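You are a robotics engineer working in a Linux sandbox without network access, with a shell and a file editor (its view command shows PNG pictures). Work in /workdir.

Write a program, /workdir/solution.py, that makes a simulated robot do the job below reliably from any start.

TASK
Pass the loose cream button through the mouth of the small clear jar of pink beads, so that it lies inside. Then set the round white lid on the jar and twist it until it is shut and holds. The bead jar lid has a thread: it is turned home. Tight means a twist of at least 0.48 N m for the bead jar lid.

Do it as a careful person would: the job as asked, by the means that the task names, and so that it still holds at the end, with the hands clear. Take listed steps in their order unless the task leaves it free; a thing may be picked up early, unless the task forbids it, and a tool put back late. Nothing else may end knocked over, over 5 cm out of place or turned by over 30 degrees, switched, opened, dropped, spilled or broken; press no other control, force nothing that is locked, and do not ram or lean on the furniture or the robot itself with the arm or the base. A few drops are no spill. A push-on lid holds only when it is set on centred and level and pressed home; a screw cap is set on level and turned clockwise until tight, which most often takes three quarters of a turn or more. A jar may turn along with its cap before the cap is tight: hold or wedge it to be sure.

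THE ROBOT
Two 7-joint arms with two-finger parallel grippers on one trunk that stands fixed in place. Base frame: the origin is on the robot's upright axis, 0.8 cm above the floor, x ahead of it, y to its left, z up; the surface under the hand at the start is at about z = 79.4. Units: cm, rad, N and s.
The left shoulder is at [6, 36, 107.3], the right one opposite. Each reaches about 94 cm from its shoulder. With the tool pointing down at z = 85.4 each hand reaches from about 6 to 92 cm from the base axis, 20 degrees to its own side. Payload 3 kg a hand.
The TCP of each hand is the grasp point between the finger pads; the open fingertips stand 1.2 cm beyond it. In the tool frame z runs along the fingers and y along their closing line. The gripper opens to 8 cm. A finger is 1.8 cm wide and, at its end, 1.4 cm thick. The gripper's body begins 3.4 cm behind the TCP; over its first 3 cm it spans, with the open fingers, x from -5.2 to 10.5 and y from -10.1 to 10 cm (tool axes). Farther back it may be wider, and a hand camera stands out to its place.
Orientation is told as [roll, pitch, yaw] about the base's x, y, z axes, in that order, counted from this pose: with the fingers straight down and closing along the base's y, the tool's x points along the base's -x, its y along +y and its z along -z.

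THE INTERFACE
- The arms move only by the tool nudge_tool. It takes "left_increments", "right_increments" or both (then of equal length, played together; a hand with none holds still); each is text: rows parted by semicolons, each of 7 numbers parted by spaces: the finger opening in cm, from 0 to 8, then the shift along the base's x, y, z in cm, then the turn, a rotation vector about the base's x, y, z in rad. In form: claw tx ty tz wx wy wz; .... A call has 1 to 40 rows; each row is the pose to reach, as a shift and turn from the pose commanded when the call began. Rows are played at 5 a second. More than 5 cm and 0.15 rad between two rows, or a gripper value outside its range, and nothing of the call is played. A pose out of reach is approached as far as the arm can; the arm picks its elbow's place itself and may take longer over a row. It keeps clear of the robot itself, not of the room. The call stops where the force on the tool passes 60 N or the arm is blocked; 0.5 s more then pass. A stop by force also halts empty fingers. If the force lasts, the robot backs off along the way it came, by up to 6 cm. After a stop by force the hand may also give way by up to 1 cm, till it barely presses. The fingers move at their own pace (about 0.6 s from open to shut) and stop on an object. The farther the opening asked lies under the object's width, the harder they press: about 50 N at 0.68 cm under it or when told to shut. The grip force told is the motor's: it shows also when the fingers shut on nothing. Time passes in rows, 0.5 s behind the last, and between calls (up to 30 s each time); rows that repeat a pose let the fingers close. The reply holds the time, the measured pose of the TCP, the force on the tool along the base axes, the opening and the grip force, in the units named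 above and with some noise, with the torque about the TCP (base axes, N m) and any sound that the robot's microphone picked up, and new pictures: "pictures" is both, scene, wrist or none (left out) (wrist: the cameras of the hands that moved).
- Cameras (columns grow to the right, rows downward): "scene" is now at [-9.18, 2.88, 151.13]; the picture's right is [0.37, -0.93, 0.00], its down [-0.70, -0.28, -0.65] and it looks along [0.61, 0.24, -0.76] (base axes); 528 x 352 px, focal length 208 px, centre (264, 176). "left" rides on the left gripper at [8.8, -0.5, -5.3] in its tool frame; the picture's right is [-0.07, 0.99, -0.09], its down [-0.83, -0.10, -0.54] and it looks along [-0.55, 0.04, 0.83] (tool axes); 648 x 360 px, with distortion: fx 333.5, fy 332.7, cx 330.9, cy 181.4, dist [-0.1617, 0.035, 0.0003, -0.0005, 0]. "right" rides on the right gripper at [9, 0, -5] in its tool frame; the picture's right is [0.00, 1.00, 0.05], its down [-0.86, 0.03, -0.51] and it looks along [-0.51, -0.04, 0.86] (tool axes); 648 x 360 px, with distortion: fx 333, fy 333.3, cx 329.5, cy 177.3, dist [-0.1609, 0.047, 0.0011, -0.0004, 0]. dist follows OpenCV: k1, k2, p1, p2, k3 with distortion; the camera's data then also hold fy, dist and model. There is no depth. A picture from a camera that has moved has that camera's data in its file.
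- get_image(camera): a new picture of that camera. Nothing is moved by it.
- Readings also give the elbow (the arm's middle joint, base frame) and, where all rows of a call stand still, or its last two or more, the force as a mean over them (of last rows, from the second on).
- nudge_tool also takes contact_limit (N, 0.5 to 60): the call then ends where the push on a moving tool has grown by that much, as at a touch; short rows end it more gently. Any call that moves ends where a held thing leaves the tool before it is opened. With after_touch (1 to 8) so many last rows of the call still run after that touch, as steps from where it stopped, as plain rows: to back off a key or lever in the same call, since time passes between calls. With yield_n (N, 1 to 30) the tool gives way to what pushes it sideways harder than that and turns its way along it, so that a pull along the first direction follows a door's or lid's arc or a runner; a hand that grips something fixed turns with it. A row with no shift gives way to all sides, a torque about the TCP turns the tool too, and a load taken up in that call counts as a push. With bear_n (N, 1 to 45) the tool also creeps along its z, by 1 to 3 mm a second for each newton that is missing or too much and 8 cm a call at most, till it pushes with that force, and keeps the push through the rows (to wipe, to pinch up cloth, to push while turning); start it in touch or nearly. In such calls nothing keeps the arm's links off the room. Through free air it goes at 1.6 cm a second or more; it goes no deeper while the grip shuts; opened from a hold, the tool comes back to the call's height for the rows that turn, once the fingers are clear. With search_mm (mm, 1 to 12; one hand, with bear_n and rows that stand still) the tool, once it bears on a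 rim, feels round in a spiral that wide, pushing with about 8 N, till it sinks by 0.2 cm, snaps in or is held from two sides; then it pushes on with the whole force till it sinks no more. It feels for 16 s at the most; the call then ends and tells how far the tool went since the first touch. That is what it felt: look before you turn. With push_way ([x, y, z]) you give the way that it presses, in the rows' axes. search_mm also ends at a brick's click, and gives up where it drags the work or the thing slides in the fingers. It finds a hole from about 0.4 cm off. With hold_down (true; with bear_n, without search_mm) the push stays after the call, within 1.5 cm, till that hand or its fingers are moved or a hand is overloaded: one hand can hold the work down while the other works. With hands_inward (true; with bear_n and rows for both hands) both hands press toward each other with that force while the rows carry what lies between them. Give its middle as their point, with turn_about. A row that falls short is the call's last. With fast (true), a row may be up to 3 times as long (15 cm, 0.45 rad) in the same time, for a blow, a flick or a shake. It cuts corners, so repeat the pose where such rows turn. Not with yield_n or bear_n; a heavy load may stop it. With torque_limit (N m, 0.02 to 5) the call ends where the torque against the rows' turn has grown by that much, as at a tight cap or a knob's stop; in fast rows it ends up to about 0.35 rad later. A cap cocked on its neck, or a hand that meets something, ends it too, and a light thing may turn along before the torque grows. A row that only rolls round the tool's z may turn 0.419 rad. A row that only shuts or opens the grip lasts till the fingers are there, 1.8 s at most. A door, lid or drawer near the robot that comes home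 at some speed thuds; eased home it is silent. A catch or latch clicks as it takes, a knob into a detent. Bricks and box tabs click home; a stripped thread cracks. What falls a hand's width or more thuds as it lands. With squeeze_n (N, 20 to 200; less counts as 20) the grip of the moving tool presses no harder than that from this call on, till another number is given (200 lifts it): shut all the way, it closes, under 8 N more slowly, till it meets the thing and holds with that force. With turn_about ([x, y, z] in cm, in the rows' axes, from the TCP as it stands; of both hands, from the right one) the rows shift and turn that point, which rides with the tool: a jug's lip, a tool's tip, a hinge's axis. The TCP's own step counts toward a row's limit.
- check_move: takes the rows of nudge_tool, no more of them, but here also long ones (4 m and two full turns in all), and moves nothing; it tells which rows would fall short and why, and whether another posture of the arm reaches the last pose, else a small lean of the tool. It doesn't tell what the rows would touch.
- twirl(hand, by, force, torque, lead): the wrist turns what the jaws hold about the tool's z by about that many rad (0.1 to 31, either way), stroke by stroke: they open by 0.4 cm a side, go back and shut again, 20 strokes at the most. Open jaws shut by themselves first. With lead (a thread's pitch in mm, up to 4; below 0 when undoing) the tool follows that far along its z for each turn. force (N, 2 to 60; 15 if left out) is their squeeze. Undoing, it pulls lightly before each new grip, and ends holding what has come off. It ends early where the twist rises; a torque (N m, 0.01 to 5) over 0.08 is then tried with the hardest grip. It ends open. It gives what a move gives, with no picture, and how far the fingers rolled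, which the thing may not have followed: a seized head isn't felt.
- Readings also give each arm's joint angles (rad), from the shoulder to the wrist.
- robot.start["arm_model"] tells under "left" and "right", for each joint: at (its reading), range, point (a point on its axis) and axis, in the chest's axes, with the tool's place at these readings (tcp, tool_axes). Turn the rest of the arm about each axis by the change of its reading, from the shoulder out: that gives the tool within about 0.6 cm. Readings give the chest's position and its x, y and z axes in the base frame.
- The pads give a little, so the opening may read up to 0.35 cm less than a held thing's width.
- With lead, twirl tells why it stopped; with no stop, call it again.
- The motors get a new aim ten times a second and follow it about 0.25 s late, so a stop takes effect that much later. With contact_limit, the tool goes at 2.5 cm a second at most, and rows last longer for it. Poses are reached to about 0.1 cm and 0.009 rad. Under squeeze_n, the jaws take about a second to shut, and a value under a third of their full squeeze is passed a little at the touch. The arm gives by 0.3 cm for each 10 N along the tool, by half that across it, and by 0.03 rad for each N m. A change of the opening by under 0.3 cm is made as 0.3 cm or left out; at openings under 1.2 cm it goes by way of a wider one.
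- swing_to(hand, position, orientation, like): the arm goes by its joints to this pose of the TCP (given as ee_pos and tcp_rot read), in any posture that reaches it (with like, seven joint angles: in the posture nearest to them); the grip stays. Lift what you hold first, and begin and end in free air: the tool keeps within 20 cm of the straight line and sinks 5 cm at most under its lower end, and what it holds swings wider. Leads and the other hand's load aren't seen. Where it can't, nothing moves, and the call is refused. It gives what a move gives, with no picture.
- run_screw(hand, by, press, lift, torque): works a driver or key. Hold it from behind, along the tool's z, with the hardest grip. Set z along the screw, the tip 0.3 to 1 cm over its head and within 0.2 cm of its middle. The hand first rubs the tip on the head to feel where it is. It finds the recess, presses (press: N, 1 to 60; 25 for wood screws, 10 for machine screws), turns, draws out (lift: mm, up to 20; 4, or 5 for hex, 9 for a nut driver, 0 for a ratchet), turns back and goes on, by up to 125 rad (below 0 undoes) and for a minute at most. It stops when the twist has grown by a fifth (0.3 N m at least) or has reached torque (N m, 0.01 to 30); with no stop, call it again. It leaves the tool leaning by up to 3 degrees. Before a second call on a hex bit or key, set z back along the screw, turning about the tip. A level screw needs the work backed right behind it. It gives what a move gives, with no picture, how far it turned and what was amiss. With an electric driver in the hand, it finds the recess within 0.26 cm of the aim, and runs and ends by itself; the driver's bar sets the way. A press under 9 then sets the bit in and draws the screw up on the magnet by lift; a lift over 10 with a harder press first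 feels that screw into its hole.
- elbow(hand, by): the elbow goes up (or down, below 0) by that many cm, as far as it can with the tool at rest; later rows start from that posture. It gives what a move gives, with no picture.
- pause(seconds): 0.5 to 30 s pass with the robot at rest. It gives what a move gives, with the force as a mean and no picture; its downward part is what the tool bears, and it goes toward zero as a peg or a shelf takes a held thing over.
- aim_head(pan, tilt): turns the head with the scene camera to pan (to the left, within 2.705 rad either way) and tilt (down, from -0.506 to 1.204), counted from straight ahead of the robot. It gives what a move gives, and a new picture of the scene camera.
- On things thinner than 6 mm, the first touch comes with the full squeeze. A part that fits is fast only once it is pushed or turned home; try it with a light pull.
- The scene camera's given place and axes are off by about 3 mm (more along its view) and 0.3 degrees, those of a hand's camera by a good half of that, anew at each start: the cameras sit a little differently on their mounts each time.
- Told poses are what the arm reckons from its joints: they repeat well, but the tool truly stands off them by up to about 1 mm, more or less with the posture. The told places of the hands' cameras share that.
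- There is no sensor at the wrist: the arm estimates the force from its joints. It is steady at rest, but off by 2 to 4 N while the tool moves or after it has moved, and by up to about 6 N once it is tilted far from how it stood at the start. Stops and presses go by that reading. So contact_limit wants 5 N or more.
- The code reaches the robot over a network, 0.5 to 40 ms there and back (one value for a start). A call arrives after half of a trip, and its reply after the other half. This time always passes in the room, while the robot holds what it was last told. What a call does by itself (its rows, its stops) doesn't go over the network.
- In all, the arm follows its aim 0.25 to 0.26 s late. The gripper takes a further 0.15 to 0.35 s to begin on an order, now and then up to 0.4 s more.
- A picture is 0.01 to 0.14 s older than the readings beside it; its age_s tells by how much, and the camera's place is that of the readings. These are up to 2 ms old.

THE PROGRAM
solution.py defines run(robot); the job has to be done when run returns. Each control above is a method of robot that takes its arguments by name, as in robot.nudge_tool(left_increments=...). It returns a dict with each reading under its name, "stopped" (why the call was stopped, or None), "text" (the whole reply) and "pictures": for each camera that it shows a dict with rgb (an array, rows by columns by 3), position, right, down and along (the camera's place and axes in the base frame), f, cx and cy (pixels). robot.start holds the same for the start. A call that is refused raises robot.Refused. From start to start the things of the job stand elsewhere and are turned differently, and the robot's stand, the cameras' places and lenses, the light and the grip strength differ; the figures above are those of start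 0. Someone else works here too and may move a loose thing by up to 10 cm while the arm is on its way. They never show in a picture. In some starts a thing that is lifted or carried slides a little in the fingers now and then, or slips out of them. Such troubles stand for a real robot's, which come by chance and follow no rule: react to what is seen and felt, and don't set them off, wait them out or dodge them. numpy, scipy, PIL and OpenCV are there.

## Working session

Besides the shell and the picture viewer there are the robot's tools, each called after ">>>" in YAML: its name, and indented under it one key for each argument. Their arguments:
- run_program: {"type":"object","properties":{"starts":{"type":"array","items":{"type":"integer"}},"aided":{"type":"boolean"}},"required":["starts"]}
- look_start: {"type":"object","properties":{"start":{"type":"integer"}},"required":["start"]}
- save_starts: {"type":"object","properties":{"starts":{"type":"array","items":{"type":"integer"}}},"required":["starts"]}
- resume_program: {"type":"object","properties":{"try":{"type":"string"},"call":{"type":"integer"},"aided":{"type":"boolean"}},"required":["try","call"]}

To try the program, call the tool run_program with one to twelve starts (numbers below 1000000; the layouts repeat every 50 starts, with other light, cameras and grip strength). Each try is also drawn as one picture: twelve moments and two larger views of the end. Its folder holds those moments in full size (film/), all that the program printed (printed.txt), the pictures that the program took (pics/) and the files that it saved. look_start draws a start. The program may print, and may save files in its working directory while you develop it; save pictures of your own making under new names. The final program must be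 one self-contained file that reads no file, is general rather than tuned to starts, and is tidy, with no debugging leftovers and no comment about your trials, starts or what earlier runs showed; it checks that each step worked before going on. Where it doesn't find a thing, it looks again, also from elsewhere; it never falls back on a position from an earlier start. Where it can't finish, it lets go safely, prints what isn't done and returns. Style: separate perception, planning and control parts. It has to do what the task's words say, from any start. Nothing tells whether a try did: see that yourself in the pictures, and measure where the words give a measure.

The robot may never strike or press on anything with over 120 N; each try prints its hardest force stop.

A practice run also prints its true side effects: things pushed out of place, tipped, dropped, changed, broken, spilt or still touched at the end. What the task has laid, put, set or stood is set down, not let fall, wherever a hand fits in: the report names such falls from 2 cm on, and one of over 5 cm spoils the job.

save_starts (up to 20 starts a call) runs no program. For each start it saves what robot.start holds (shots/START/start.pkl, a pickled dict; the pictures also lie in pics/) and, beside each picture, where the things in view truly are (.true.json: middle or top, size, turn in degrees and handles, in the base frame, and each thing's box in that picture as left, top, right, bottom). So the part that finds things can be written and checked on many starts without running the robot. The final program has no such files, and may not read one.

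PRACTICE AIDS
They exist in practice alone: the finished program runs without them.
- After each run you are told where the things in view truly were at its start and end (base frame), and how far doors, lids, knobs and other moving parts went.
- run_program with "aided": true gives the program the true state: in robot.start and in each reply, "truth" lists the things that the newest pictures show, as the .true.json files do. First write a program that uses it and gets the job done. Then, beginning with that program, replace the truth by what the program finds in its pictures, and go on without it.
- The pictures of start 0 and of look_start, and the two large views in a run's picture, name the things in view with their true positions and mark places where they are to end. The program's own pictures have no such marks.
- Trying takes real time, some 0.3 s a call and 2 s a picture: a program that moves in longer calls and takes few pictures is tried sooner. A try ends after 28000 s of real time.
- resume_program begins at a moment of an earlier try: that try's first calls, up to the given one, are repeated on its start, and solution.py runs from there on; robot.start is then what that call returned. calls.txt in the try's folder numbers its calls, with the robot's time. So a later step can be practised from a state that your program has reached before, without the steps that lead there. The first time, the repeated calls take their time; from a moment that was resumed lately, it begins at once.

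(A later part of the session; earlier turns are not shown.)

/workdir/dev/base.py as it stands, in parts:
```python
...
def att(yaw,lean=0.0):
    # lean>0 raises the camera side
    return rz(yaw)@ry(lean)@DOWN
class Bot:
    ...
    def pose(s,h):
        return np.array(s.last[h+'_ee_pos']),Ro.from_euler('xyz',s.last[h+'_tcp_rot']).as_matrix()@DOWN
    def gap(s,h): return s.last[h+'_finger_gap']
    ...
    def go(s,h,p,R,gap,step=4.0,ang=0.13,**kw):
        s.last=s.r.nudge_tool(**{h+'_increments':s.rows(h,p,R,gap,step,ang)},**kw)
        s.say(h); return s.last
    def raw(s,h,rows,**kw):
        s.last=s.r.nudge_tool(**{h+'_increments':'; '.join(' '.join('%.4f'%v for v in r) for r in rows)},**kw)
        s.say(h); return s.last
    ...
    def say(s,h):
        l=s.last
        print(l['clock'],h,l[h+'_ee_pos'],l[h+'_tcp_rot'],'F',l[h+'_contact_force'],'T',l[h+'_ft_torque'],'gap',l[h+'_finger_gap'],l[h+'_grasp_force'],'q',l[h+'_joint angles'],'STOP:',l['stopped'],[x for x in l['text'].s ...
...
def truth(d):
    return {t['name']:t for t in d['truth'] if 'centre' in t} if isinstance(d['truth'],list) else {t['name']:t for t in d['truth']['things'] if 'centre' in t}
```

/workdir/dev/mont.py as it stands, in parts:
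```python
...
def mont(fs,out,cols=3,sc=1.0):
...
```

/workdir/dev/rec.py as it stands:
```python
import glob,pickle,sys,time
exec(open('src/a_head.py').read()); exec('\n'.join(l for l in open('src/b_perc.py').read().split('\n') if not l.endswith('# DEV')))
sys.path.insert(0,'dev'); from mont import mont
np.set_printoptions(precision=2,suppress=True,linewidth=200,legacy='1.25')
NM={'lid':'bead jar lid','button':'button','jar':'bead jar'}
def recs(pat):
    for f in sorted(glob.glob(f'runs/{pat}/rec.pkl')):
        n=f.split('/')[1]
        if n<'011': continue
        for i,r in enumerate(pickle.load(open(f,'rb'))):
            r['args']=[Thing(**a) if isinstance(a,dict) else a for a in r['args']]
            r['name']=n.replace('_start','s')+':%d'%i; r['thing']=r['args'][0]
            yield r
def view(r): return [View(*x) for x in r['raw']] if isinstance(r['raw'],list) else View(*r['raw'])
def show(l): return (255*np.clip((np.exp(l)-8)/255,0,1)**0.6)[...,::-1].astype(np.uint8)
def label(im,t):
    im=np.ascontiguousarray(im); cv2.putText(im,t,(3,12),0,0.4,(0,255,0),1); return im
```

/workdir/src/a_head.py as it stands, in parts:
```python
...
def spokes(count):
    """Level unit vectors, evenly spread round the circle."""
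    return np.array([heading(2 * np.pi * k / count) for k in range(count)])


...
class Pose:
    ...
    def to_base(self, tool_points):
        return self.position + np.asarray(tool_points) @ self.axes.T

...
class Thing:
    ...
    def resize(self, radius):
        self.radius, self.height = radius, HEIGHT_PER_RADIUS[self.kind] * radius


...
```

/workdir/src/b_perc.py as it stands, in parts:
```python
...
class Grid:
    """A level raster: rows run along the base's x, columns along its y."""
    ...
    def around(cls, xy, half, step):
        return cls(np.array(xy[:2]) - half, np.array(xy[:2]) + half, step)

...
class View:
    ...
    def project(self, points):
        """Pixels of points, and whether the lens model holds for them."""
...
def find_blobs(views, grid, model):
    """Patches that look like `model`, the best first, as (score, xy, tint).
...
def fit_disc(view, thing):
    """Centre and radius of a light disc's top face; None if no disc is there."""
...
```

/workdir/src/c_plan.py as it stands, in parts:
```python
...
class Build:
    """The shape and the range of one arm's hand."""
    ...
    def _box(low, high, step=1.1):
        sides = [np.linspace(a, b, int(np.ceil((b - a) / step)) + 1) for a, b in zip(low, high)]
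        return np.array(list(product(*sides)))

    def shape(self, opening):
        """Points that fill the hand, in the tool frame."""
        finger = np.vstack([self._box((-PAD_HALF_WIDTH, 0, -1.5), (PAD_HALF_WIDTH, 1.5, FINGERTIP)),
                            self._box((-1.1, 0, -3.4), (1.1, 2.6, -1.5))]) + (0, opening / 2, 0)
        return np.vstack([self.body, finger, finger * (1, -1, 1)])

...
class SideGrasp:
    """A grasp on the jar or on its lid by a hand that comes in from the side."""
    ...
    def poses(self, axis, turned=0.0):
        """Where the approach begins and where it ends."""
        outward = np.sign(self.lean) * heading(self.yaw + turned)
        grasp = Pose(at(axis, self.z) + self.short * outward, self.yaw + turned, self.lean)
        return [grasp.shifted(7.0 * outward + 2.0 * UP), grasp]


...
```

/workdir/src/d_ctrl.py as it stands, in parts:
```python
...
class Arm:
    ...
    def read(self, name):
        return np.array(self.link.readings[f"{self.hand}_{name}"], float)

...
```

>>> resume_program:
  try: "013_start4"
  call: 164
  aided: true

```text
start 4: the program ran to its end; ended at 303 s after 19 calls; force stops 0; side effects: bead jar/cap is still touched; picture: runs/016_start4/film.png
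truly, at the start (base frame, cm): button middle [48.4, -22.2, 81.5], turned 174.0 degrees; bead jar top [42.4, -18.5, 81.7], turned 55.0 degrees; bead jar middle [42.4, -18.5, 84.8], turned 55.0 degrees; bead jar lid middle [35.0, -52.6, 81.9], turned -100.0 degrees; tumbler middle [63.4, -18.8, 86.0], turned 55.0 degrees
truly, at the end (base frame, cm): button middle [42.9, -15.0, 84.6], turned 178.0 degrees; bead jar top [42.6, -15.5, 81.7], turned 48.0 degrees; bead jar middle [42.6, -15.5, 84.8], turned 48.0 degrees; bead jar lid middle [42.6, -15.4, 88.0], turned -56.0 degrees; tumbler middle [63.4, -18.8, 86.0], turned 55.0 degrees; grid paper pad middle [70.1, -53.1, 81.7], turned -129.0 degrees
start 274.1 [42.34, -16.19, 85.77] [0.3, 1.4, 0.2] 5.35 55.1 [42.4, -16.8, 84.8] 0 57.0 None
open 275.6 [42.33, -16.19, 85.77] [0.3, 0.4, 0.1] 7.94 0.1 [43.6, -16.3, 84.8] 0 46.0 None
aside 276.6 [41.84, -16.16, 85.74] [0.7, -0.6, -0.7] 7.94 0.5 [43.1, -16.2, 84.8] 0 45.0 None
aside 277.6 [41.33, -16.15, 85.76] [1.8, -0.1, -1.7] 7.94 0.1 [42.6, -16.2, 84.8] 0 44.0 None
back 278.5 [41.34, -15.65, 85.8] [1.5, 1.3, -1.3] 7.94 0.1 [42.6, -16.0, 84.8] 0 46.0 None
back 279.5 [41.35, -15.14, 85.74] [0.2, 1.3, -0.7] 7.94 0.0 [42.6, -15.5, 84.8] 0 48.0 None
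up 280.5 [41.37, -15.17, 86.26] [0.9, 1.1, -1.8] 7.94 0.0 [42.6, -15.5, 84.8] 0 48.0 None
up 281.4 [41.36, -15.17, 86.77] [0.2, 0.9, -1.0] 7.94 0.5 [42.6, -15.5, 84.8] 1 48.0 None
wait 292.0 [41.35, -15.17, 86.77] [0.2, 0.9, -1.0] 7.94 0.6 [42.6, -15.5, 84.8] 1 48.0 None
wait 302.6 [41.35, -15.17, 86.77] [0.2, 0.9, -1.2] 7.94 0.0 [42.6, -15.5, 84.8] 1 48.0 None
```

```bash
cd /workdir && cat dev/base.py > solution.py && cat >> solution.py <<'E'
def run(robot):
    b=Bot(robot); b.say=lambda h:None
    def jar():
        r=robot.get_image(camera='right'); j=truth(r)['bead jar']; return np.array(j['centre']),j['yaw']
    def fing(g,n=3,**k): b.raw('left',[[g,0,0,0,0,0,0]]*n,**k)
    def sudden(): fing(7)
    def steps():
        g=b.gap('left')
        for d in (0.05,0.4,0.8): fing(g+d,2)
        fing(7)
    def soft():
        fing(0,3,squeeze_n=20); fing(7)
    steps()
    rng=np.random.default_rng(1)
    J,y=jar()
    for k in range(12):
        o=''
        for F,S in [(200,sudden),(200,steps),(200,soft),(20,sudden)]:
            yaw=np.pi/2+rng.uniform(-0.2,0.2); h=np.array([np.cos(yaw),np.sin(yaw),0])
            p=np.array([J[0],J[1],85.75])+0.5*h
            b.go('left',p,att(yaw,1.22),7); b.go('left',p,att(yaw,1.22),7)
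            fing(0,squeeze_n=F); g=b.gap('left')
            S(); J2,y=jar(); d=(J2-b.pose('left')[0])@[-h[1],h[0],0]
            o+=' | %d %s g%.2f rel%3d d%5.2f'%(F,S.__name__,g,(y-np.degrees(yaw))%360,d)
            n=0
            while abs(d)>0.5 and n<3:
                fing(0,squeeze_n=20); steps(); J2,y=jar(); d=(J2-b.pose('left')[0])@[-h[1],h[0],0]; o+=' >%.2f'%d; n+=1
            J=J2
        print(o)
E
```

```text
(no output)
```

>>> resume_program:
  try: "013_start4"
  call: 164
  aided: true

```text
start 4: the program ran to its end; ended at 596 s after 299 calls; force stops 0; side effects: the hand isn't clear of bead jar/cap; picture: runs/017_start4/film.png
truly, at the start (base frame, cm): button middle [48.4, -22.2, 81.5], turned 174.0 degrees; bead jar top [42.4, -18.5, 81.7], turned 55.0 degrees; bead jar middle [42.4, -18.5, 84.8], turned 55.0 degrees; bead jar lid middle [35.0, -52.6, 81.9], turned -100.0 degrees; tumbler middle [63.4, -18.8, 86.0], turned 55.0 degrees
truly, at the end (base frame, cm): button middle [43.5, -16.5, 84.6], turned -177.0 degrees; bead jar top [43.2, -16.6, 81.7], turned 61.0 degrees; bead jar middle [43.2, -16.6, 84.8], turned 61.0 degrees; bead jar lid middle [43.2, -16.6, 88.0], turned -43.0 degrees; tumbler middle [63.4, -18.8, 86.0], turned 55.0 degrees; grid paper pad middle [70.1, -53.1, 81.7], turned -129.0 degrees
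 | 200 sudden g5.39 rel321 d-0.01 | 200 steps g5.35 rel311 d 0.02 | 200 soft g5.35 rel330 d-0.01 | 20 sudden g5.39 rel311 d-0.04
 | 200 sudden g5.35 rel326 d-0.03 | 200 steps g5.42 rel323 d-0.05 | 200 soft g5.35 rel314 d-0.03 | 20 sudden g5.46 rel324 d 0.01
 | 200 sudden g5.42 rel320 d 0.03 | 200 steps g5.32 rel332 d 0.02 | 200 soft g5.39 rel321 d 0.70 >-0.01 | 20 sudden g5.42 rel327 d 0.02
 | 200 sudden g5.32 rel331 d-0.02 | 200 steps g5.42 rel321 d 0.01 | 200 soft g5.32 rel332 d-0.03 | 20 sudden g5.42 rel329 d 0.03
 | 200 sudden g5.32 rel336 d-0.07 | 200 steps g5.35 rel331 d-0.05 | 200 soft g5.32 rel335 d-0.06 | 20 sudden g5.35 rel334 d-0.07
 | 200 sudden g5.42 rel323 d 0.00 | 200 steps g5.32 rel334 d-0.01 | 200 soft g5.35 rel329 d 0.03 | 20 sudden g5.46 rel317 d 0.01
 | 200 sudden g5.39 rel318 d 0.01 | 200 steps g5.39 rel323 d-0.03 | 200 soft g5.35 rel329 d 0.03 | 20 sudden g5.35 rel335 d-0.07
 | 200 sudden g5.32 rel336 d 0.01 | 200 steps g5.39 rel319 d-0.05 | 200 soft g5.35 rel329 d 0.02 | 20 sudden g5.39 rel338 d-0.05
 | 200 sudden g5.39 rel327 d-0.04 | 200 steps g5.42 rel323 d 0.04 | 200 soft g5.39 rel327 d-0.01 | 20 sudden g5.42 rel320 d-0.10
 | 200 sudden g5.35 rel339 d-0.00 | 200 steps g5.35 rel328 d 0.00 | 200 soft g5.35 rel330 d-0.03 | 20 sudden g5.42 rel340 d-0.01
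 | 200 sudden g5.39 rel325 d 0.02 | 200 steps g5.42 rel320 d-0.04 | 200 soft g5.35 rel327 d 0.02 | 20 sudden g5.35 rel335 d-0.04
 | 200 sudden g5.39 rel322 d 0.07 | 200 steps g5.35 rel329 d-0.04 | 200 soft g5.35 rel329 d-0.06 | 20 sudden g5.46 rel325 d-0.07
```

```bash
cd /workdir
python - <<'E'
exec(open('dev/rec.py').read())
L=[]
for p in ['012*','013_start3']:
    for r in recs(p):
        if r['f']=='shows_in_place' and not r['result']:
            v=view(r);t=r['thing']; print(r['name'],t, [(round(b[0],2),b[1]-t.xy) for b in find_blobs([v],Grid.around(t.xy,5,0.1),t)],fit_disc(v,t))
            L.append(label(show(v.image),r['name']))
R=list(recs('013_start1'))
for r in R:
    if r['f'] in('shows_in_place','fit_outline') and int(r['name'].split(':')[1])>13: L.append(label(show(view(r).image),r['name']))
mont(L[:6],'view/a.png',2,1)
E
```

```text
012s0:9 Thing(kind='button', xy=array([60.56, 31.96]), radius=1.0837180742123351, foot=79.60828241311458, height=0.33) [] None
013s3:9 Thing(kind='button', xy=array([27.66, 22.08]), radius=1.0831199166738041, foot=80.9130617129861, height=0.33) [] None
```

View /workdir/view/a.png

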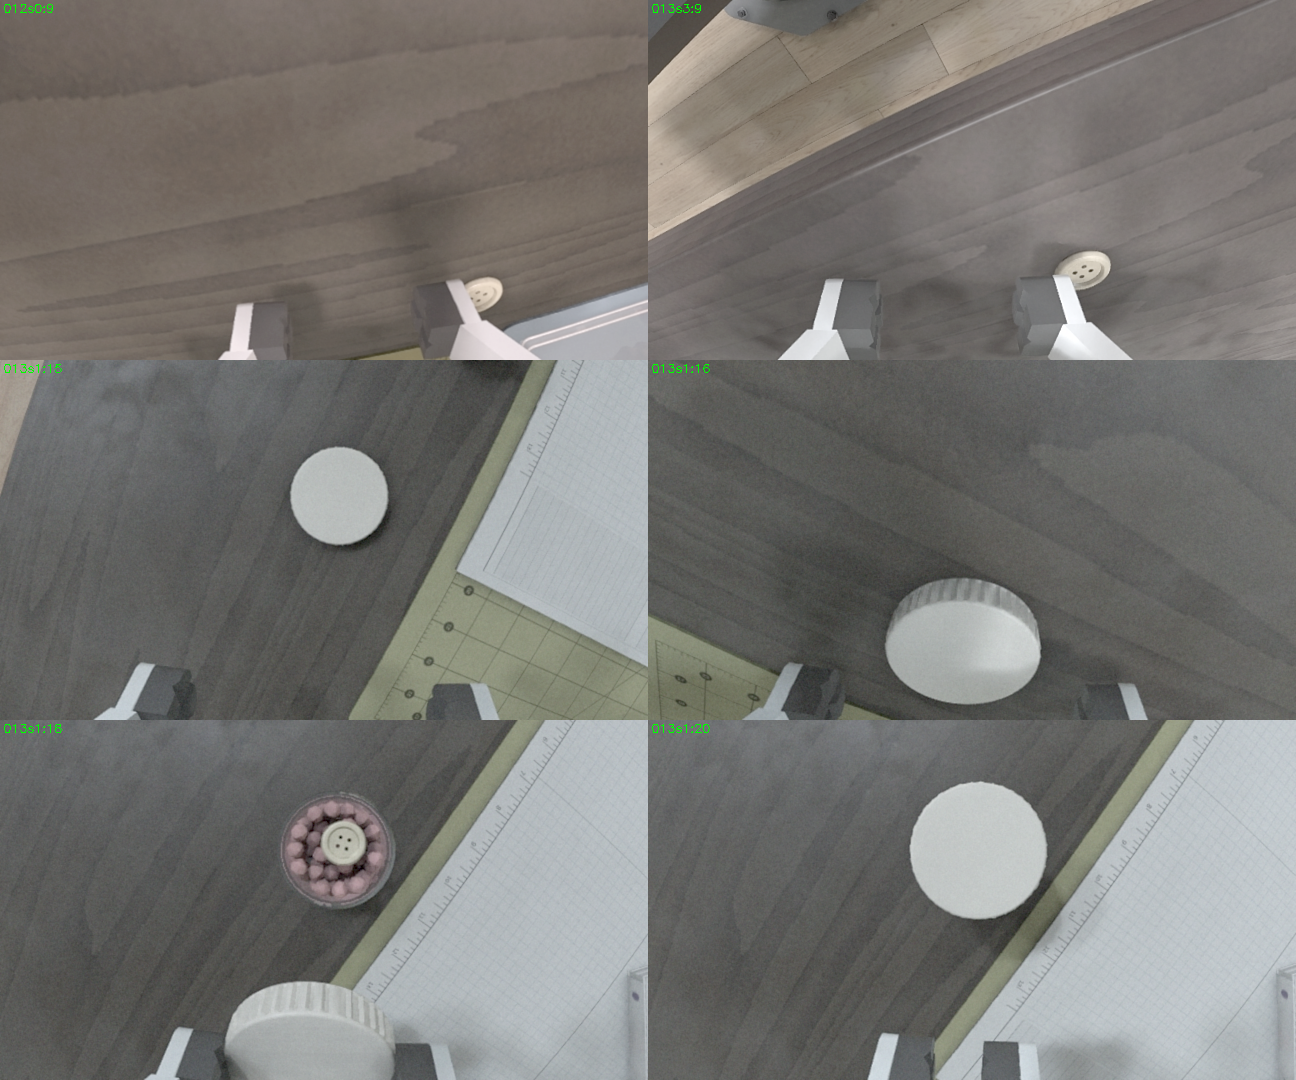

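```bash
cd /workdir && cat > dev/inhand.py <<'E'
exec(open('dev/rec.py').read())
L=[]
for r in recs(sys.argv[1]):
    if r['f']=='fit_outline' and r['thing'].kind=='jar' and 4.4<r['raw'][3]<6:
        v=view(r); pic,tcp,ax,gap=r['raw']; im=np.ascontiguousarray(show(v.image)); rad=(gap+0.13)/2
        im=cv2.resize(im,None,fx=1.5,fy=1.5)
        for z in (1.52-0.46*rad,1.52):
            P=tcp+(spokes(60)*rad+[0,0,z])@ax.T
            for p in v.project(P)[0]: cv2.circle(im,tuple(int(x*1.5) for x in p),1,(0,0,255),-1)
        t=r['truth']['bead jar lid']
        print(r['name'],(t['centre']-tcp)@ax,t['tilt'],round(np.degrees(np.arccos(-ax[2,2]))))
        L.append(label(im[330:,280:700],r['name']))
mont(L[:18],'view/a.png',3,1)
E
python dev/inhand.py '01[23]*'
```

```text
012s0:27 [ 0.   -0.02  0.95] 22 22
013s1:18 [ 0.12 -0.02  1.17] 23 23
013s2:20 [-0.    0.02  0.92] 28 28
013s3:27 [ 0.   -0.03  0.94] 30 30
013s30:18 [-0.01 -0.02  0.98] 28 28
013s4:24 [-0.05  0.05  1.  ] 27 27
```

View /workdir/view/a.png

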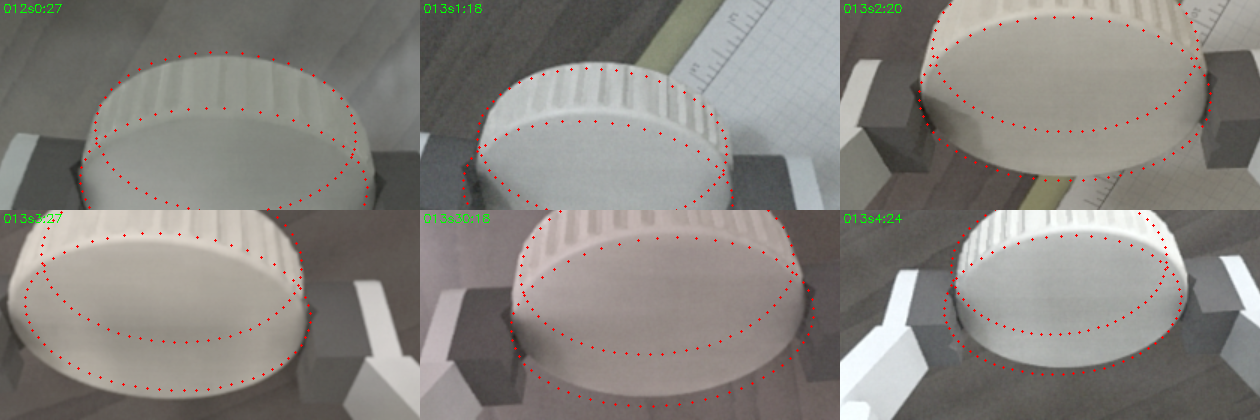

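```bash
cd /workdir && grep get_image runs/013_start1/calls.txt | tail -5 | tr '\n' ';'; cat dev/base.py > solution.py && cat >> solution.py <<'E'
def run(robot):
    b=Bot(robot)
    b.say('right')
    r=robot.get_image(camera='right'); T=truth(r)
    print('   ',[T[n] for n in ['bead jar','bead jar lid'] if n in T])
    b.raw('right',[[0,0,0,1,0,0,0]]); print(truth(b.last).get('bead jar lid'))
E
```

```text
68 108.0 s get_image;76 118.1 s get_image;82 129.6 s get_image;204 286.9 s get_image;212 302.9 s get_image;
```

>>> resume_program:
  try: "013_start1"
  call: 110
  aided: true

```text
start 1: the program ran to its end; ended at 158 s after 2 calls; force stops 0; side effects: bead jar/cap is still touched; picture: runs/018_start1/film.png
truly, at the start (base frame, cm): button middle [62.2, -3.3, 71.1], turned 158.0 degrees; bead jar top [62.2, -8.4, 71.3], turned 126.0 degrees; bead jar middle [62.2, -8.4, 74.0], turned 126.0 degrees; bead jar lid middle [58.7, -20.1, 71.4], turned -87.0 degrees; stamp positioner lid middle [70.8, -43.4, 72.0], turned to -0.0 degrees (shut 0.0, open 174.0); round greeting stamp middle [71.3, -42.1, 71.6], turned 84.0 degrees; stamp positioner middle [71.6, -43.5, 71.4], turned -96.0 degrees; garden stamp case middle [80.3, 33.9, 71.4], turned -94.0 degrees; grid paper pad middle [80.9, -2.9, 71.3], turned -96.0 degrees; tea stamp case sleeve middle [89.4, 9.7, 72.8], turned to -0.0 degrees (shut 0.0, open 5.0); tea stamp case lid middle [89.3, 9.2, 72.6], turned to -0.0 degrees (shut 0.0, open 90.0); red ink pad lid middle [66.3, -57.6, 72.3], turned to -0.0 degrees (shut 0.0, open 118.0); tea stamp case spine middle [90.0, 15.8, 72.1], turned to -0.0 degrees (shut 0.0, open 90.0); tea stamp case middle [89.4, 9.6, 71.8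], turned -96.0 degrees; red ink pad middle [66.4, -57.6, 71.5], turned -87.0 degrees
truly, at the end (base frame, cm): button middle [62.3, -8.0, 73.8], turned -168.0 degrees; bead jar top [62.2, -8.4, 71.3], turned 126.0 degrees; bead jar middle [62.2, -8.4, 74.0], turned 126.0 degrees; bead jar lid middle [61.9, -8.4, 78.6], turned -172.0 degrees; grid paper pad middle [80.9, -2.9, 71.3], turned -96.0 degrees; December stamp middle [85.5, -4.4, 71.9], turned -137.0 degrees; November stamp middle [86.4, -5.3, 71.9], turned -137.0 degrees; sailboat stamp middle [87.0, -5.8, 72.4], turned 43.0 degrees; October stamp middle [87.2, -6.2, 71.9], turned -137.0 degrees; month stamp case spine middle [87.3, -12.1, 72.1], turned to -0.0 degrees (shut 0.0, open 90.0); September stamp middle [88.1, -7.1, 71.9], turned -137.0 degrees; August stamp middle [88.9, -8.0, 71.9], turned -137.0 degrees; craft mat middle [89.0, -5.6, 71.0], turned -96.0 degrees; July stamp middle [89.8, -8.9, 71.9], turned -137.0 degrees; apple stamp middle [90.6, -9.6, 72.4], turned 43.0 degrees; gift tag stamp middle [90.1, -3.3, 71.9], turned -137.0 degrees
truly, parts that move: stamp positioner lid turns from 0 (shut) to 174 (open) degrees: -0 at the start, -0 to -0 on the way, -0 at the end; tea stamp case sleeve turns from 0 (shut) to 5 (open) degrees: -0 at the start, -0 to -0 on the way, -0 at the end; tea stamp case lid turns from 0 (shut) to 90 (open) degrees: -0 at the start, -0 to -0 on the way, -0 at the end; red ink pad lid turns from 0 (shut) to 118 (open) degrees: -0 at the start, -0 to -0 on the way, -0 at the end; tea stamp case spine turns from 0 (shut) to 90 (open) degrees: -0 at the start, -0 to -0 on the way, -0 at the end; month stamp case spine turns from 0 (shut) to 90 (open)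 degrees: -0 at the start, -0 to -0 on the way, -0 at the end; month stamp case sleeve turns from 0 (shut) to 5 (open) degrees: 0 at the start, 0 to 0 on the way, 0 at the end; month stamp case lid turns from 0 (shut) to 90 (open) degrees: -0 at the start, -0 to -0 on the way, -0 at the end
157.3 right [62.14, -8.51, 78.73] [0.007, -0.002, -1.128] F [1.0, -1.5, 0.3] T [0.33, -0.06, 0.17] gap 4.71 38.2 q [0.545, 0.661, -0.087, 1.911, 0.098, 0.565, 1.52] STOP: stopped in row 7 (right hand): the force on the tool changed by as much as was asked; the commanded pose now lies on the row's line, as far along as the tool got []
    [{'name': 'bead jar', 'centre': [62.2, -8.4, 74.0], 'size': [4.8, 4.8, 6.1], 'yaw': 126.0, 'tilt': 0, 'foot_top_z': [70.9, 77.0]}, {'name': 'bead jar lid', 'centre': [62.0, -8.5, 77.6], 'size': [4.9, 4.9, 1.1], 'yaw': -172.0, 'tilt': 0, 'foot_top_z': [77.0, 78.1]}]
158.0 right [62.04, -8.52, 79.76] [0.0, 0.004, -1.128] F [0.6, -0.7, -1.0] T [0.19, -0.09, 0.04] gap 4.71 38.8 q [0.543, 0.639, -0.087, 1.916, 0.099, 0.59, 1.517] STOP: None []
{'name': 'bead jar lid', 'centre': [61.9, -8.4, 78.6], 'size': [4.9, 4.9, 1.1], 'yaw': -172.0, 'tilt': 0, 'foot_top_z': [78.0, 79.1]}
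```

```bash
cd /workdir && cat dev/base.py > solution.py && cat >> solution.py <<'E'
def run(robot):
    b=Bot(robot); b.say=lambda h:None
    robot.get_image(camera='right')
    R=b.pose('right')[1]; R=att(-1.128)
    def st():
        T=truth(b.last); return T['bead jar']['centre'][:2],T['bead jar']['tilt'],T['bead jar lid']['centre'][:2],T['bead jar lid']['tilt']
    def hop(x,y):
        p,_=b.pose('right'); b.go('right',[p[0],p[1],79.3],R,0)
        for k in range(3): b.go('right',[x,y,79.1],R,0)
        b.go('right',[x,y,77.6],R,0,step=0.15,contact_limit=6)
        return b.pose('right')[0]
    for dy in np.arange(-0.16,0.17,0.08):
        o=''
        for dx in np.arange(-0.16,0.17,0.08):
            p=hop(62.33+dx,-8.46+dy); o+=' (%.2f %.2f %s)'%(p[0]-62.33,p[1]+8.46,'IN' if p[2]<78.45 else '--')
        print(o,st())
    for k in range(8):
        a=k*2.4; d=0.2+0.03*k
        p=hop(62.33+d*np.cos(a),-8.46+d*np.sin(a)); s0=st(); t=b.last['clock']
        b.raw('right',[[0,0,0,0,0,0,0]]*3,bear_n=8,search_mm=5)
        print(round(d,2),p,s0,'->',b.pose('right')[0],st(),round(b.last['clock']-t,1),b.last['stopped'],[x for x in b.last['text'].split('\n') if not x.startswith(('left_','right_','clock','chest','head','left joints','right joints','stopped','truth'))][:2])
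E
```

```text
(no output)
```

>>> resume_program:
  try: "013_start1"
  call: 110
  aided: true

```text
start 1: the program ran to its end; ended at 462 s after 174 calls; force stops 0; side effects: bead jar/cap is still touched; picture: runs/019_start1/film.png
truly, at the start (base frame, cm): button middle [62.2, -3.3, 71.1], turned 158.0 degrees; bead jar top [62.2, -8.4, 71.3], turned 126.0 degrees; bead jar middle [62.2, -8.4, 74.0], turned 126.0 degrees; bead jar lid middle [58.7, -20.1, 71.4], turned -87.0 degrees; stamp positioner lid middle [70.8, -43.4, 72.0], turned to -0.0 degrees (shut 0.0, open 174.0); round greeting stamp middle [71.3, -42.1, 71.6], turned 84.0 degrees; stamp positioner middle [71.6, -43.5, 71.4], turned -96.0 degrees; garden stamp case middle [80.3, 33.9, 71.4], turned -94.0 degrees; grid paper pad middle [80.9, -2.9, 71.3], turned -96.0 degrees; tea stamp case sleeve middle [89.4, 9.7, 72.8], turned to -0.0 degrees (shut 0.0, open 5.0); tea stamp case lid middle [89.3, 9.2, 72.6], turned to -0.0 degrees (shut 0.0, open 90.0); red ink pad lid middle [66.3, -57.6, 72.3], turned to -0.0 degrees (shut 0.0, open 118.0); tea stamp case spine middle [90.0, 15.8, 72.1], turned to -0.0 degrees (shut 0.0, open 90.0); tea stamp case middle [89.4, 9.6, 71.8], turned -96.0 degrees; red ink pad middle [66.4, -57.6, 71.5], turned -87.0 degrees
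truly, at the end (base frame, cm): button middle [62.0, -8.2, 73.8], turned -90.0 degrees; bead jar top [62.6, -9.0, 71.3], turned 180.0 degrees; bead jar middle [62.5, -9.1, 74.0], turned 180.0 degrees; bead jar lid middle [62.5, -9.1, 77.0], turned -171.0 degrees; grid paper pad middle [80.9, -2.9, 71.3], turned -96.0 degrees; December stamp middle [85.5, -4.4, 71.9], turned -137.0 degrees; November stamp middle [86.4, -5.3, 71.9], turned -137.0 degrees; October stamp middle [87.2, -6.2, 71.9], turned -137.0 degrees; month stamp case spine middle [87.3, -12.1, 72.1], turned to -0.0 degrees (shut 0.0, open 90.0); September stamp middle [88.1, -7.1, 71.9], turned -137.0 degrees; August stamp middle [88.9, -8.0, 71.9], turned -137.0 degrees; craft mat middle [89.0, -5.6, 71.0], turned -96.0 degrees; July stamp middle [89.8, -8.9, 71.9], turned -137.0 degrees; season stamp sheet middle [91.7, -7.9, 72.5], turned 43.0 degrees; month stamp sheet middle [91.7, -7.9, 71.7], turned -137.0 degrees; cardstock liner middle [91.7, -7.9, 71.5], turned -137.0 degrees
truly, parts that move: stamp positioner lid turns from 0 (shut) to 174 (open) degrees: -0 at the start, -0 to -0 on the way, -0 at the end; tea stamp case sleeve turns from 0 (shut) to 5 (open) degrees: -0 at the start, -0 to -0 on the way, -0 at the end; tea stamp case lid turns from 0 (shut) to 90 (open) degrees: -0 at the start, -0 to -0 on the way, -0 at the end; red ink pad lid turns from 0 (shut) to 118 (open) degrees: -0 at the start, -0 to -0 on the way, -0 at the end; tea stamp case spine turns from 0 (shut) to 90 (open) degrees: -0 at the start, -0 to -0 on the way, -0 at the end; month stamp case spine turns from 0 (shut) to 90 (open) degrees: -0 at the start, -0 to -0 on the way, -0 at the end
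 (-0.12 -0.16 --) (-0.07 -0.14 --) (0.03 -0.07 --) (0.13 -0.04 --) (0.23 -0.18 --) ([62.2, -8.4], 0, [62.5, -8.6], 0)
 (-0.14 -0.10 --) (-0.10 -0.10 IN) (0.08 -0.09 IN) (0.07 -0.06 IN) (0.16 -0.03 IN) ([62.4, -8.4], 0, [62.4, -8.4], 0)
 (-0.12 -0.03 IN) (-0.05 0.03 IN) (0.02 0.03 IN) (0.10 0.01 IN) (0.19 0.00 IN) ([62.4, -8.4], 0, [62.4, -8.4], 0)
 (-0.13 0.09 IN) (-0.09 0.17 IN) (0.09 0.08 IN) (0.12 0.07 IN) (0.18 0.12 IN) ([62.4, -8.3], 0, [62.4, -8.3], 0)
 (-0.13 0.20 IN) (-0.09 0.19 IN) (0.03 0.17 IN) (0.12 0.16 IN) (0.17 0.20 IN) ([62.4, -8.2], 0, [62.4, -8.2], 0)
0.2 [62.54 -8.45 78.22] ([62.4, -8.4], 0, [62.4, -8.4], 0) -> [62.97 -8.78 78.22] ([62.9, -8.7], 0, [62.9, -8.7], 0) 17.1 None ['the right tool went since the first touch: [0.42, -0.35, 0.0]']
0.23 [62.17 -8.28 78.25] ([62.1, -8.2], 0, [62.1, -8.2], 0) -> [61.86 -8.68 78.23] ([61.8, -8.6], 0, [61.8, -8.6], 0) 17.1 None ['the right tool went since the first touch: [-0.34, -0.42, -0.01]']
0.26 [62.41 -8.71 78.24] ([62.3, -8.7], 0, [62.3, -8.7], 0) -> [62.43 -9.28 78.2 ] ([62.3, -9.2], 0, [62.3, -9.2], 0) 17.1 None ['the right tool went since the first touch: [0.01, -0.58, -0.03]']
0.29 [62.54 -8.28 78.21] ([62.4, -8.2], 0, [62.4, -8.2], 0) -> [62.95 -8.57 78.22] ([62.9, -8.5], 0, [62.9, -8.5], 0) 17.2 None ['the right tool went since the first touch: [0.43, -0.27, 0.0]']
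0.32 [62.09 -8.57 78.2 ] ([62.0, -8.5], 0, [62.0, -8.5], 0) -> [61.83 -9.05 78.2 ] ([61.8, -9.0], 0, [61.7, -9.0], 0) 17.1 None ['the right tool went since the first touch: [-0.26, -0.5, 0.01]']
0.35 [62.61 -8.69 78.2 ] ([62.5, -8.6], 0, [62.5, -8.6], 0) -> [62.33 -9.14 78.19] ([62.2, -9.1], 0, [62.2, -9.1], 0) 17.1 None ['the right tool went since the first touch: [-0.3, -0.46, 0.0]']
0.38 [62.2  -8.09 78.2 ] ([62.1, -8.0], 0, [62.1, -8.0], 0) -> [62.67 -8.42 78.19] ([62.6, -8.3], 0, [62.6, -8.3], 0) 17.1 None ['the right tool went since the first touch: [0.44, -0.33, 0.0]']
0.41 [62.17 -8.8  78.2 ] ([62.0, -8.7], 0, [62.1, -8.7], 0) -> [62.63 -9.14 78.2 ] ([62.5, -9.1], 0, [62.5, -9.1], 0) 17.2 None ['the right tool went since the first touch: [0.45, -0.35, 0.0]']
```

```bash
cd /workdir
cat dev/base.py > solution.py && cat >> solution.py <<'E'
def run(robot):
    b=Bot(robot); b.say=lambda h:None
    robot.get_image(camera='right')
    R=att(-1.128)
    def st():
        T=truth(b.last); j,l=T['bead jar'],T['bead jar lid']; return np.array(j['centre']),np.array(l['centre']),j['tilt'],l['tilt']
    b.raw('right',[[0,0,0,1,0,0,0]])
    for k in range(14):
        J,L,_,_=st(); p,_=b.pose('right'); c=(J+p-L)[:2]
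        a=k*2.4; d=0.15+0.025*k
        for _ in range(3): b.go('right',[c[0]+d*np.cos(a),c[1]+d*np.sin(a),79.2],R,0)
        b.go('right',[c[0]+d*np.cos(a),c[1]+d*np.sin(a),77.6],R,0,step=0.15,contact_limit=6)
        p=b.pose('right')[0]; t=b.last['clock']
        if p[2]>78.45:
            b.raw('right',[[0,0,0,0,0,0,0]]*3,bear_n=[8,4][k%2],search_mm=5)
        J2,L2,jt,lt=st()
        print(k,round(d,2),p[2],'->',b.pose('right')[0]-p,'jar',J2-J,jt,lt,round(b.last['clock']-t,1),(b.last['stopped'] or '')[:110])
        b.go('right',None,att(-0.3),0,ang=0.1)
        b.raw('right',[[0,0,0,0.3*i,0,0,0.1*i] for i in range(1,6)]); b.go('right',None,R,0)
        if st()[0][2]>74.3: print('jar hangs'); return
E
```

```text
(no output)
```

>>> resume_program:
  try: "013_start1"
  call: 110
  aided: true

```text
start 1: the program ran to its end; ended at 175 s after 10 calls; force stops 0; side effects: bead jar/cap is still touched; picture: runs/020_start1/film.png
truly, at the start (base frame, cm): button middle [62.2, -3.3, 71.1], turned 158.0 degrees; bead jar top [62.2, -8.4, 71.3], turned 126.0 degrees; bead jar middle [62.2, -8.4, 74.0], turned 126.0 degrees; bead jar lid middle [58.7, -20.1, 71.4], turned -87.0 degrees; stamp positioner lid middle [70.8, -43.4, 72.0], turned to -0.0 degrees (shut 0.0, open 174.0); round greeting stamp middle [71.3, -42.1, 71.6], turned 84.0 degrees; stamp positioner middle [71.6, -43.5, 71.4], turned -96.0 degrees; garden stamp case middle [80.3, 33.9, 71.4], turned -94.0 degrees; grid paper pad middle [80.9, -2.9, 71.3], turned -96.0 degrees; tea stamp case sleeve middle [89.4, 9.7, 72.8], turned to -0.0 degrees (shut 0.0, open 5.0); tea stamp case lid middle [89.3, 9.2, 72.6], turned to -0.0 degrees (shut 0.0, open 90.0);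 red ink pad lid middle [66.3, -57.6, 72.3], turned to -0.0 degrees (shut 0.0, open 118.0); tea stamp case spine middle [90.0, 15.8, 72.1], turned to -0.0 degrees (shut 0.0, open 90.0); tea stamp case middle [89.4, 9.6, 71.8], turned -96.0 degrees; red ink pad middle [66.4, -57.6, 71.5], turned -87.0 degrees
truly, at the end (base frame, cm): button middle [62.3, -7.7, 75.3], turned -160.0 degrees; bead jar top [62.2, -8.2, 72.8], turned 123.0 degrees; bead jar middle [62.2, -8.2, 75.4], turned 123.0 degrees; bead jar lid middle [62.2, -8.2, 78.5], turned -172.0 degrees; grid paper pad middle [80.9, -2.9, 71.3], turned -96.0 degrees; December stamp middle [85.5, -4.4, 71.9], turned -137.0 degrees; November stamp middle [86.4, -5.3, 71.9], turned -137.0 degrees; sailboat stamp middle [87.0, -5.8, 72.4], turned 43.0 degrees; October stamp middle [87.2, -6.2, 71.9], turned -137.0 degrees; month stamp case spine middle [87.3, -12.1, 72.1], turned to -0.0 degrees (shut 0.0, open 90.0); September stamp middle [88.1, -7.1, 71.9], turned -137.0 degrees; August stamp middle [88.9, -8.0, 71.9], turned -137.0 degrees; craft mat middle [89.0, -5.6, 71.0], turned -96.0 degrees; July stamp middle [89.8, -8.9, 71.9], turned -137.0 degrees; apple stamp middle [90.6, -9.6, 72.4], turned 43.0 degrees; June stamp middle [90.6, -9.8, 71.9], turned -137.0 degrees
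truly, parts that move: stamp positioner lid turns from 0 (shut) to 174 (open) degrees: -0 at the start, -0 to -0 on the way, -0 at the end; tea stamp case sleeve turns from 0 (shut) to 5 (open) degrees: -0 at the start, -0 to -0 on the way, -0 at the end; tea stamp case lid turns from 0 (shut) to 90 (open) degrees: -0 at the start, -0 to -0 on the way, -0 at the end; red ink pad lid turns from 0 (shut) to 118 (open) degrees: -0 at the start, -0 to -0 on the way, -0 at the end; tea stamp case spine turns from 0 (shut) to 90 (open) degrees: -0 at the start, -0 to -0 on the way, -0 at the end; month stamp case spine turns from 0 (shut) to 90 (open) degrees: -0 at the start, -0 to -0 on the way, -0 at the end
0 0.15 78.76 -> [-0.2   0.28 -0.56] jar [0.  0.2 0. ] 0 0 6.4 stopped in row 3 (right hand): it sank and bears again, or is held from two sides; the commanded pose is now t
jar hangs
```

```bash
cd /workdir && cat > dev/hh.py <<'E'
import pickle
for f in 'a_head b_perc c_plan'.split(): exec(open(f'src/{f}.py').read())
np.set_printoptions(precision=1,suppress=True,linewidth=200)
def builds(s):
    d=pickle.load(open(f'shots/{s}/start.pkl','rb'))
    return [Build(h,d,np.array(d[h+'_ee_pos']),Rotation.from_euler('xyz',d[h+'_tcp_rot']).as_matrix()@FINGERS_DOWN) for h in('left','right')]
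if __name__=='__main__':
  for s in (0,3,4):
    L,R=builds(s)
    for hl in (1.22,1.12):
      for tl in (-0.6,-0.7,-0.8,-0.87):
        H=SideGrasp(0,hl,0.5,4.3).poses((0,0))[1].to_base(L.shape(5.4)); tr=cKDTree(H)
        T=[SideGrasp(a,tl,0.25,7.05).poses((0,0))[1].to_base(R.shape(7)) for a in np.arange(0,0.7,0.1)]
        print(s,hl,tl,np.array([tr.query(t)[0].min() for t in T]),'lowest',round(T[0][:,2].min(),1))
E
python dev/hh.py
```

```text
0 1.22 -0.6 [0.6 0.5 0.3 0.2 0.1 0.1 0.2] lowest 4.6
0 1.22 -0.7 [0.5 0.5 0.2 0.2 0.1 0.1 0.1] lowest 3.5
0 1.22 -0.8 [0.5 0.4 0.2 0.4 0.1 0.2 0.2] lowest 2.4
0 1.22 -0.87 [0.6 0.3 0.2 0.3 0.2 0.2 0.1] lowest 1.8
0 1.12 -0.6 [0.4 0.4 0.2 0.2 0.2 0.2 0.2] lowest 4.6
0 1.12 -0.7 [0.4 0.4 0.2 0.3 0.2 0.2 0.2] lowest 3.5
0 1.12 -0.8 [0.6 0.3 0.2 0.3 0.2 0.2 0.2] lowest 2.4
0 1.12 -0.87 [0.6 0.3 0.3 0.2 0.1 0.1 0.2] lowest 1.8
3 1.22 -0.6 [0.5 0.5 0.3 0.2 0.1 0.1 0.2] lowest 4.8
3 1.22 -0.7 [0.5 0.5 0.2 0.2 0.1 0.1 0.1] lowest 3.7
3 1.22 -0.8 [0.5 0.4 0.2 0.4 0.1 0.2 0.2] lowest 2.8
3 1.22 -0.87 [0.6 0.3 0.2 0.3 0.2 0.2 0.1] lowest 2.1
3 1.12 -0.6 [0.5 0.4 0.2 0.2 0.3 0.2 0.2] lowest 4.8
3 1.12 -0.7 [0.5 0.4 0.2 0.3 0.3 0.3 0.2] lowest 3.7
3 1.12 -0.8 [0.6 0.3 0.2 0.3 0.2 0.2 0.2] lowest 2.8
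3 1.12 -0.87 [0.6 0.3 0.3 0.2 0.1 0.1 0.2] lowest 2.1
4 1.22 -0.6 [0.1 0.2 0.2 0.2 0.1 0.1 0.2] lowest 5.1
4 1.22 -0.7 [0.5 0.5 0.2 0.2 0.1 0.1 0.1] lowest 4.1
4 1.22 -0.8 [0.5 0.4 0.2 0.4 0.1 0.2 0.2] lowest 3.1
4 1.22 -0.87 [0.6 0.3 0.2 0.3 0.2 0.2 0.1] lowest 2.4
4 1.12 -0.6 [0.3 0.2 0.  0.1 0.1 0.1 0.1] lowest 5.1
4 1.12 -0.7 [0.1 0.2 0.1 0.1 0.1 0.1 0.1] lowest 4.1
4 1.12 -0.8 [0.5 0.3 0.2 0.  0.2 0.2 0.2] lowest 3.1
4 1.12 -0.87 [0.6 0.3 0.3 0.2 0.1 0.1 0.2] lowest 2.4
```

```bash
cd /workdir && cat > dev/hh2.py <<'E'
exec(open('dev/hh.py').read().split("if __name__")[0])
def fine(b):
    sight=np.array([-np.sin(b.camera_tilt),0,np.cos(b.camera_tilt)]); housing=b.lens-1.45*sight
    B=lambda lo,hi,st=0.35:Build._box(lo,hi,st)
    return dict(body=np.vstack([B((-2.1,-10.2,-10.5),(2.1,10.2,-3.4)),B((-5.2,-1.5,-8),(-2.1,1.5,-4.5))]),cam=housing+Rotation.from_euler('y',-b.camera_tilt).apply(B((-1.5,)*3,(1.5,)*3)))
def fing(o):
    f=Build._box((-0.9,0,-3.4),(0.9,1.5,1.2),0.1)+(0,o/2,0); return np.vstack([f,f*(1,-1,1)])
A=np.arange(0,0.7,0.1)
for r,hl,hz in ((2.75,1.22,4.1),(2.42,1.12,3.45)):
  mid=2.52*r-0.342*r+0.23*r
  for up in (0.45,0.85):
    hp=SideGrasp(0,hl,0.5,hz).poses((0,0))[1]; tp=[SideGrasp(a,-0.8,0.25,mid+up).poses((0,0))[1] for a in A]
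    d=lambda a,b:np.array([cKDTree(hp.to_base(a)).query(t.to_base(b),distance_upper_bound=4)[0].min() for t in tp])
    L,R=builds(0)
    print(r,up,'fingers',d(fing(2*r),fing(2*r)),'bodies',d(fine(L)['body'],fine(R)['body']))
    for tl in (-0.7,-0.8,-0.87):
        tp=[SideGrasp(0,tl,0.25,mid+up).poses((0,0))[1]]
        c=[];lo=[]
        for s in range(36):
            for b in builds(s): c.append(d(fine(b)['cam'],fine(b)['body'])[0]); lo.append(tp[0].to_base(fine(b)['cam'])[:,2].min())
        print('    lean',tl,'cam',np.percentile(c,[0,10,50]),'twister cam height',np.percentile(lo,[0,10,50]))
E
python dev/hh2.py
```

```text
2.75 0.45 fingers [0.7 0.5 0.4 0.2 0.1 0.  0. ] bodies [inf inf inf 3.4 2.6 1.8 1.1]
    lean -0.7 cam [0.2 0.6 0.9] twister cam height [3.5 3.6 3.8]
    lean -0.8 cam [0.7 1.1 1.4] twister cam height [2.5 2.6 2.8]
    lean -0.87 cam [1.1 1.5 1.8] twister cam height [1.8 1.9 2.1]
2.75 0.85 fingers [1.1 0.9 0.8 0.6 0.5 0.4 0.2] bodies [inf inf inf 3.6 2.9 2.1 1.4]
    lean -0.7 cam [0.2 0.4 0.7] twister cam height [3.9 4.  4.2]
    lean -0.8 cam [0.5 0.9 1.1] twister cam height [2.9 3.  3.2]
    lean -0.87 cam [1.  1.3 1.5] twister cam height [2.2 2.3 2.5]
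2.42 0.45 fingers [0.5 0.4 0.2 0.1 0.  0.  0. ] bodies [inf inf 3.6 2.9 2.1 1.4 0.7]
    lean -0.7 cam [0.  0.1 0.2] twister cam height [2.7 2.8 3. ]
    lean -0.8 cam [0.1 0.4 0.7] twister cam height [1.7 1.8 2. ]
    lean -0.87 cam [0.4 0.8 1.1] twister cam height [1.  1.1 1.3]
2.42 0.85 fingers [0.9 0.7 0.6 0.4 0.2 0.1 0. ] bodies [inf inf 3.9 3.1 2.4 1.6 0.9]
    lean -0.7 cam [0.  0.1 0.1] twister cam height [3.1 3.2 3.4]
    lean -0.8 cam [0.1 0.2 0.5] twister cam height [2.1 2.2 2.4]
    lean -0.87 cam [0.1 0.5 0.8] twister cam height [1.4 1.5 1.7]
```

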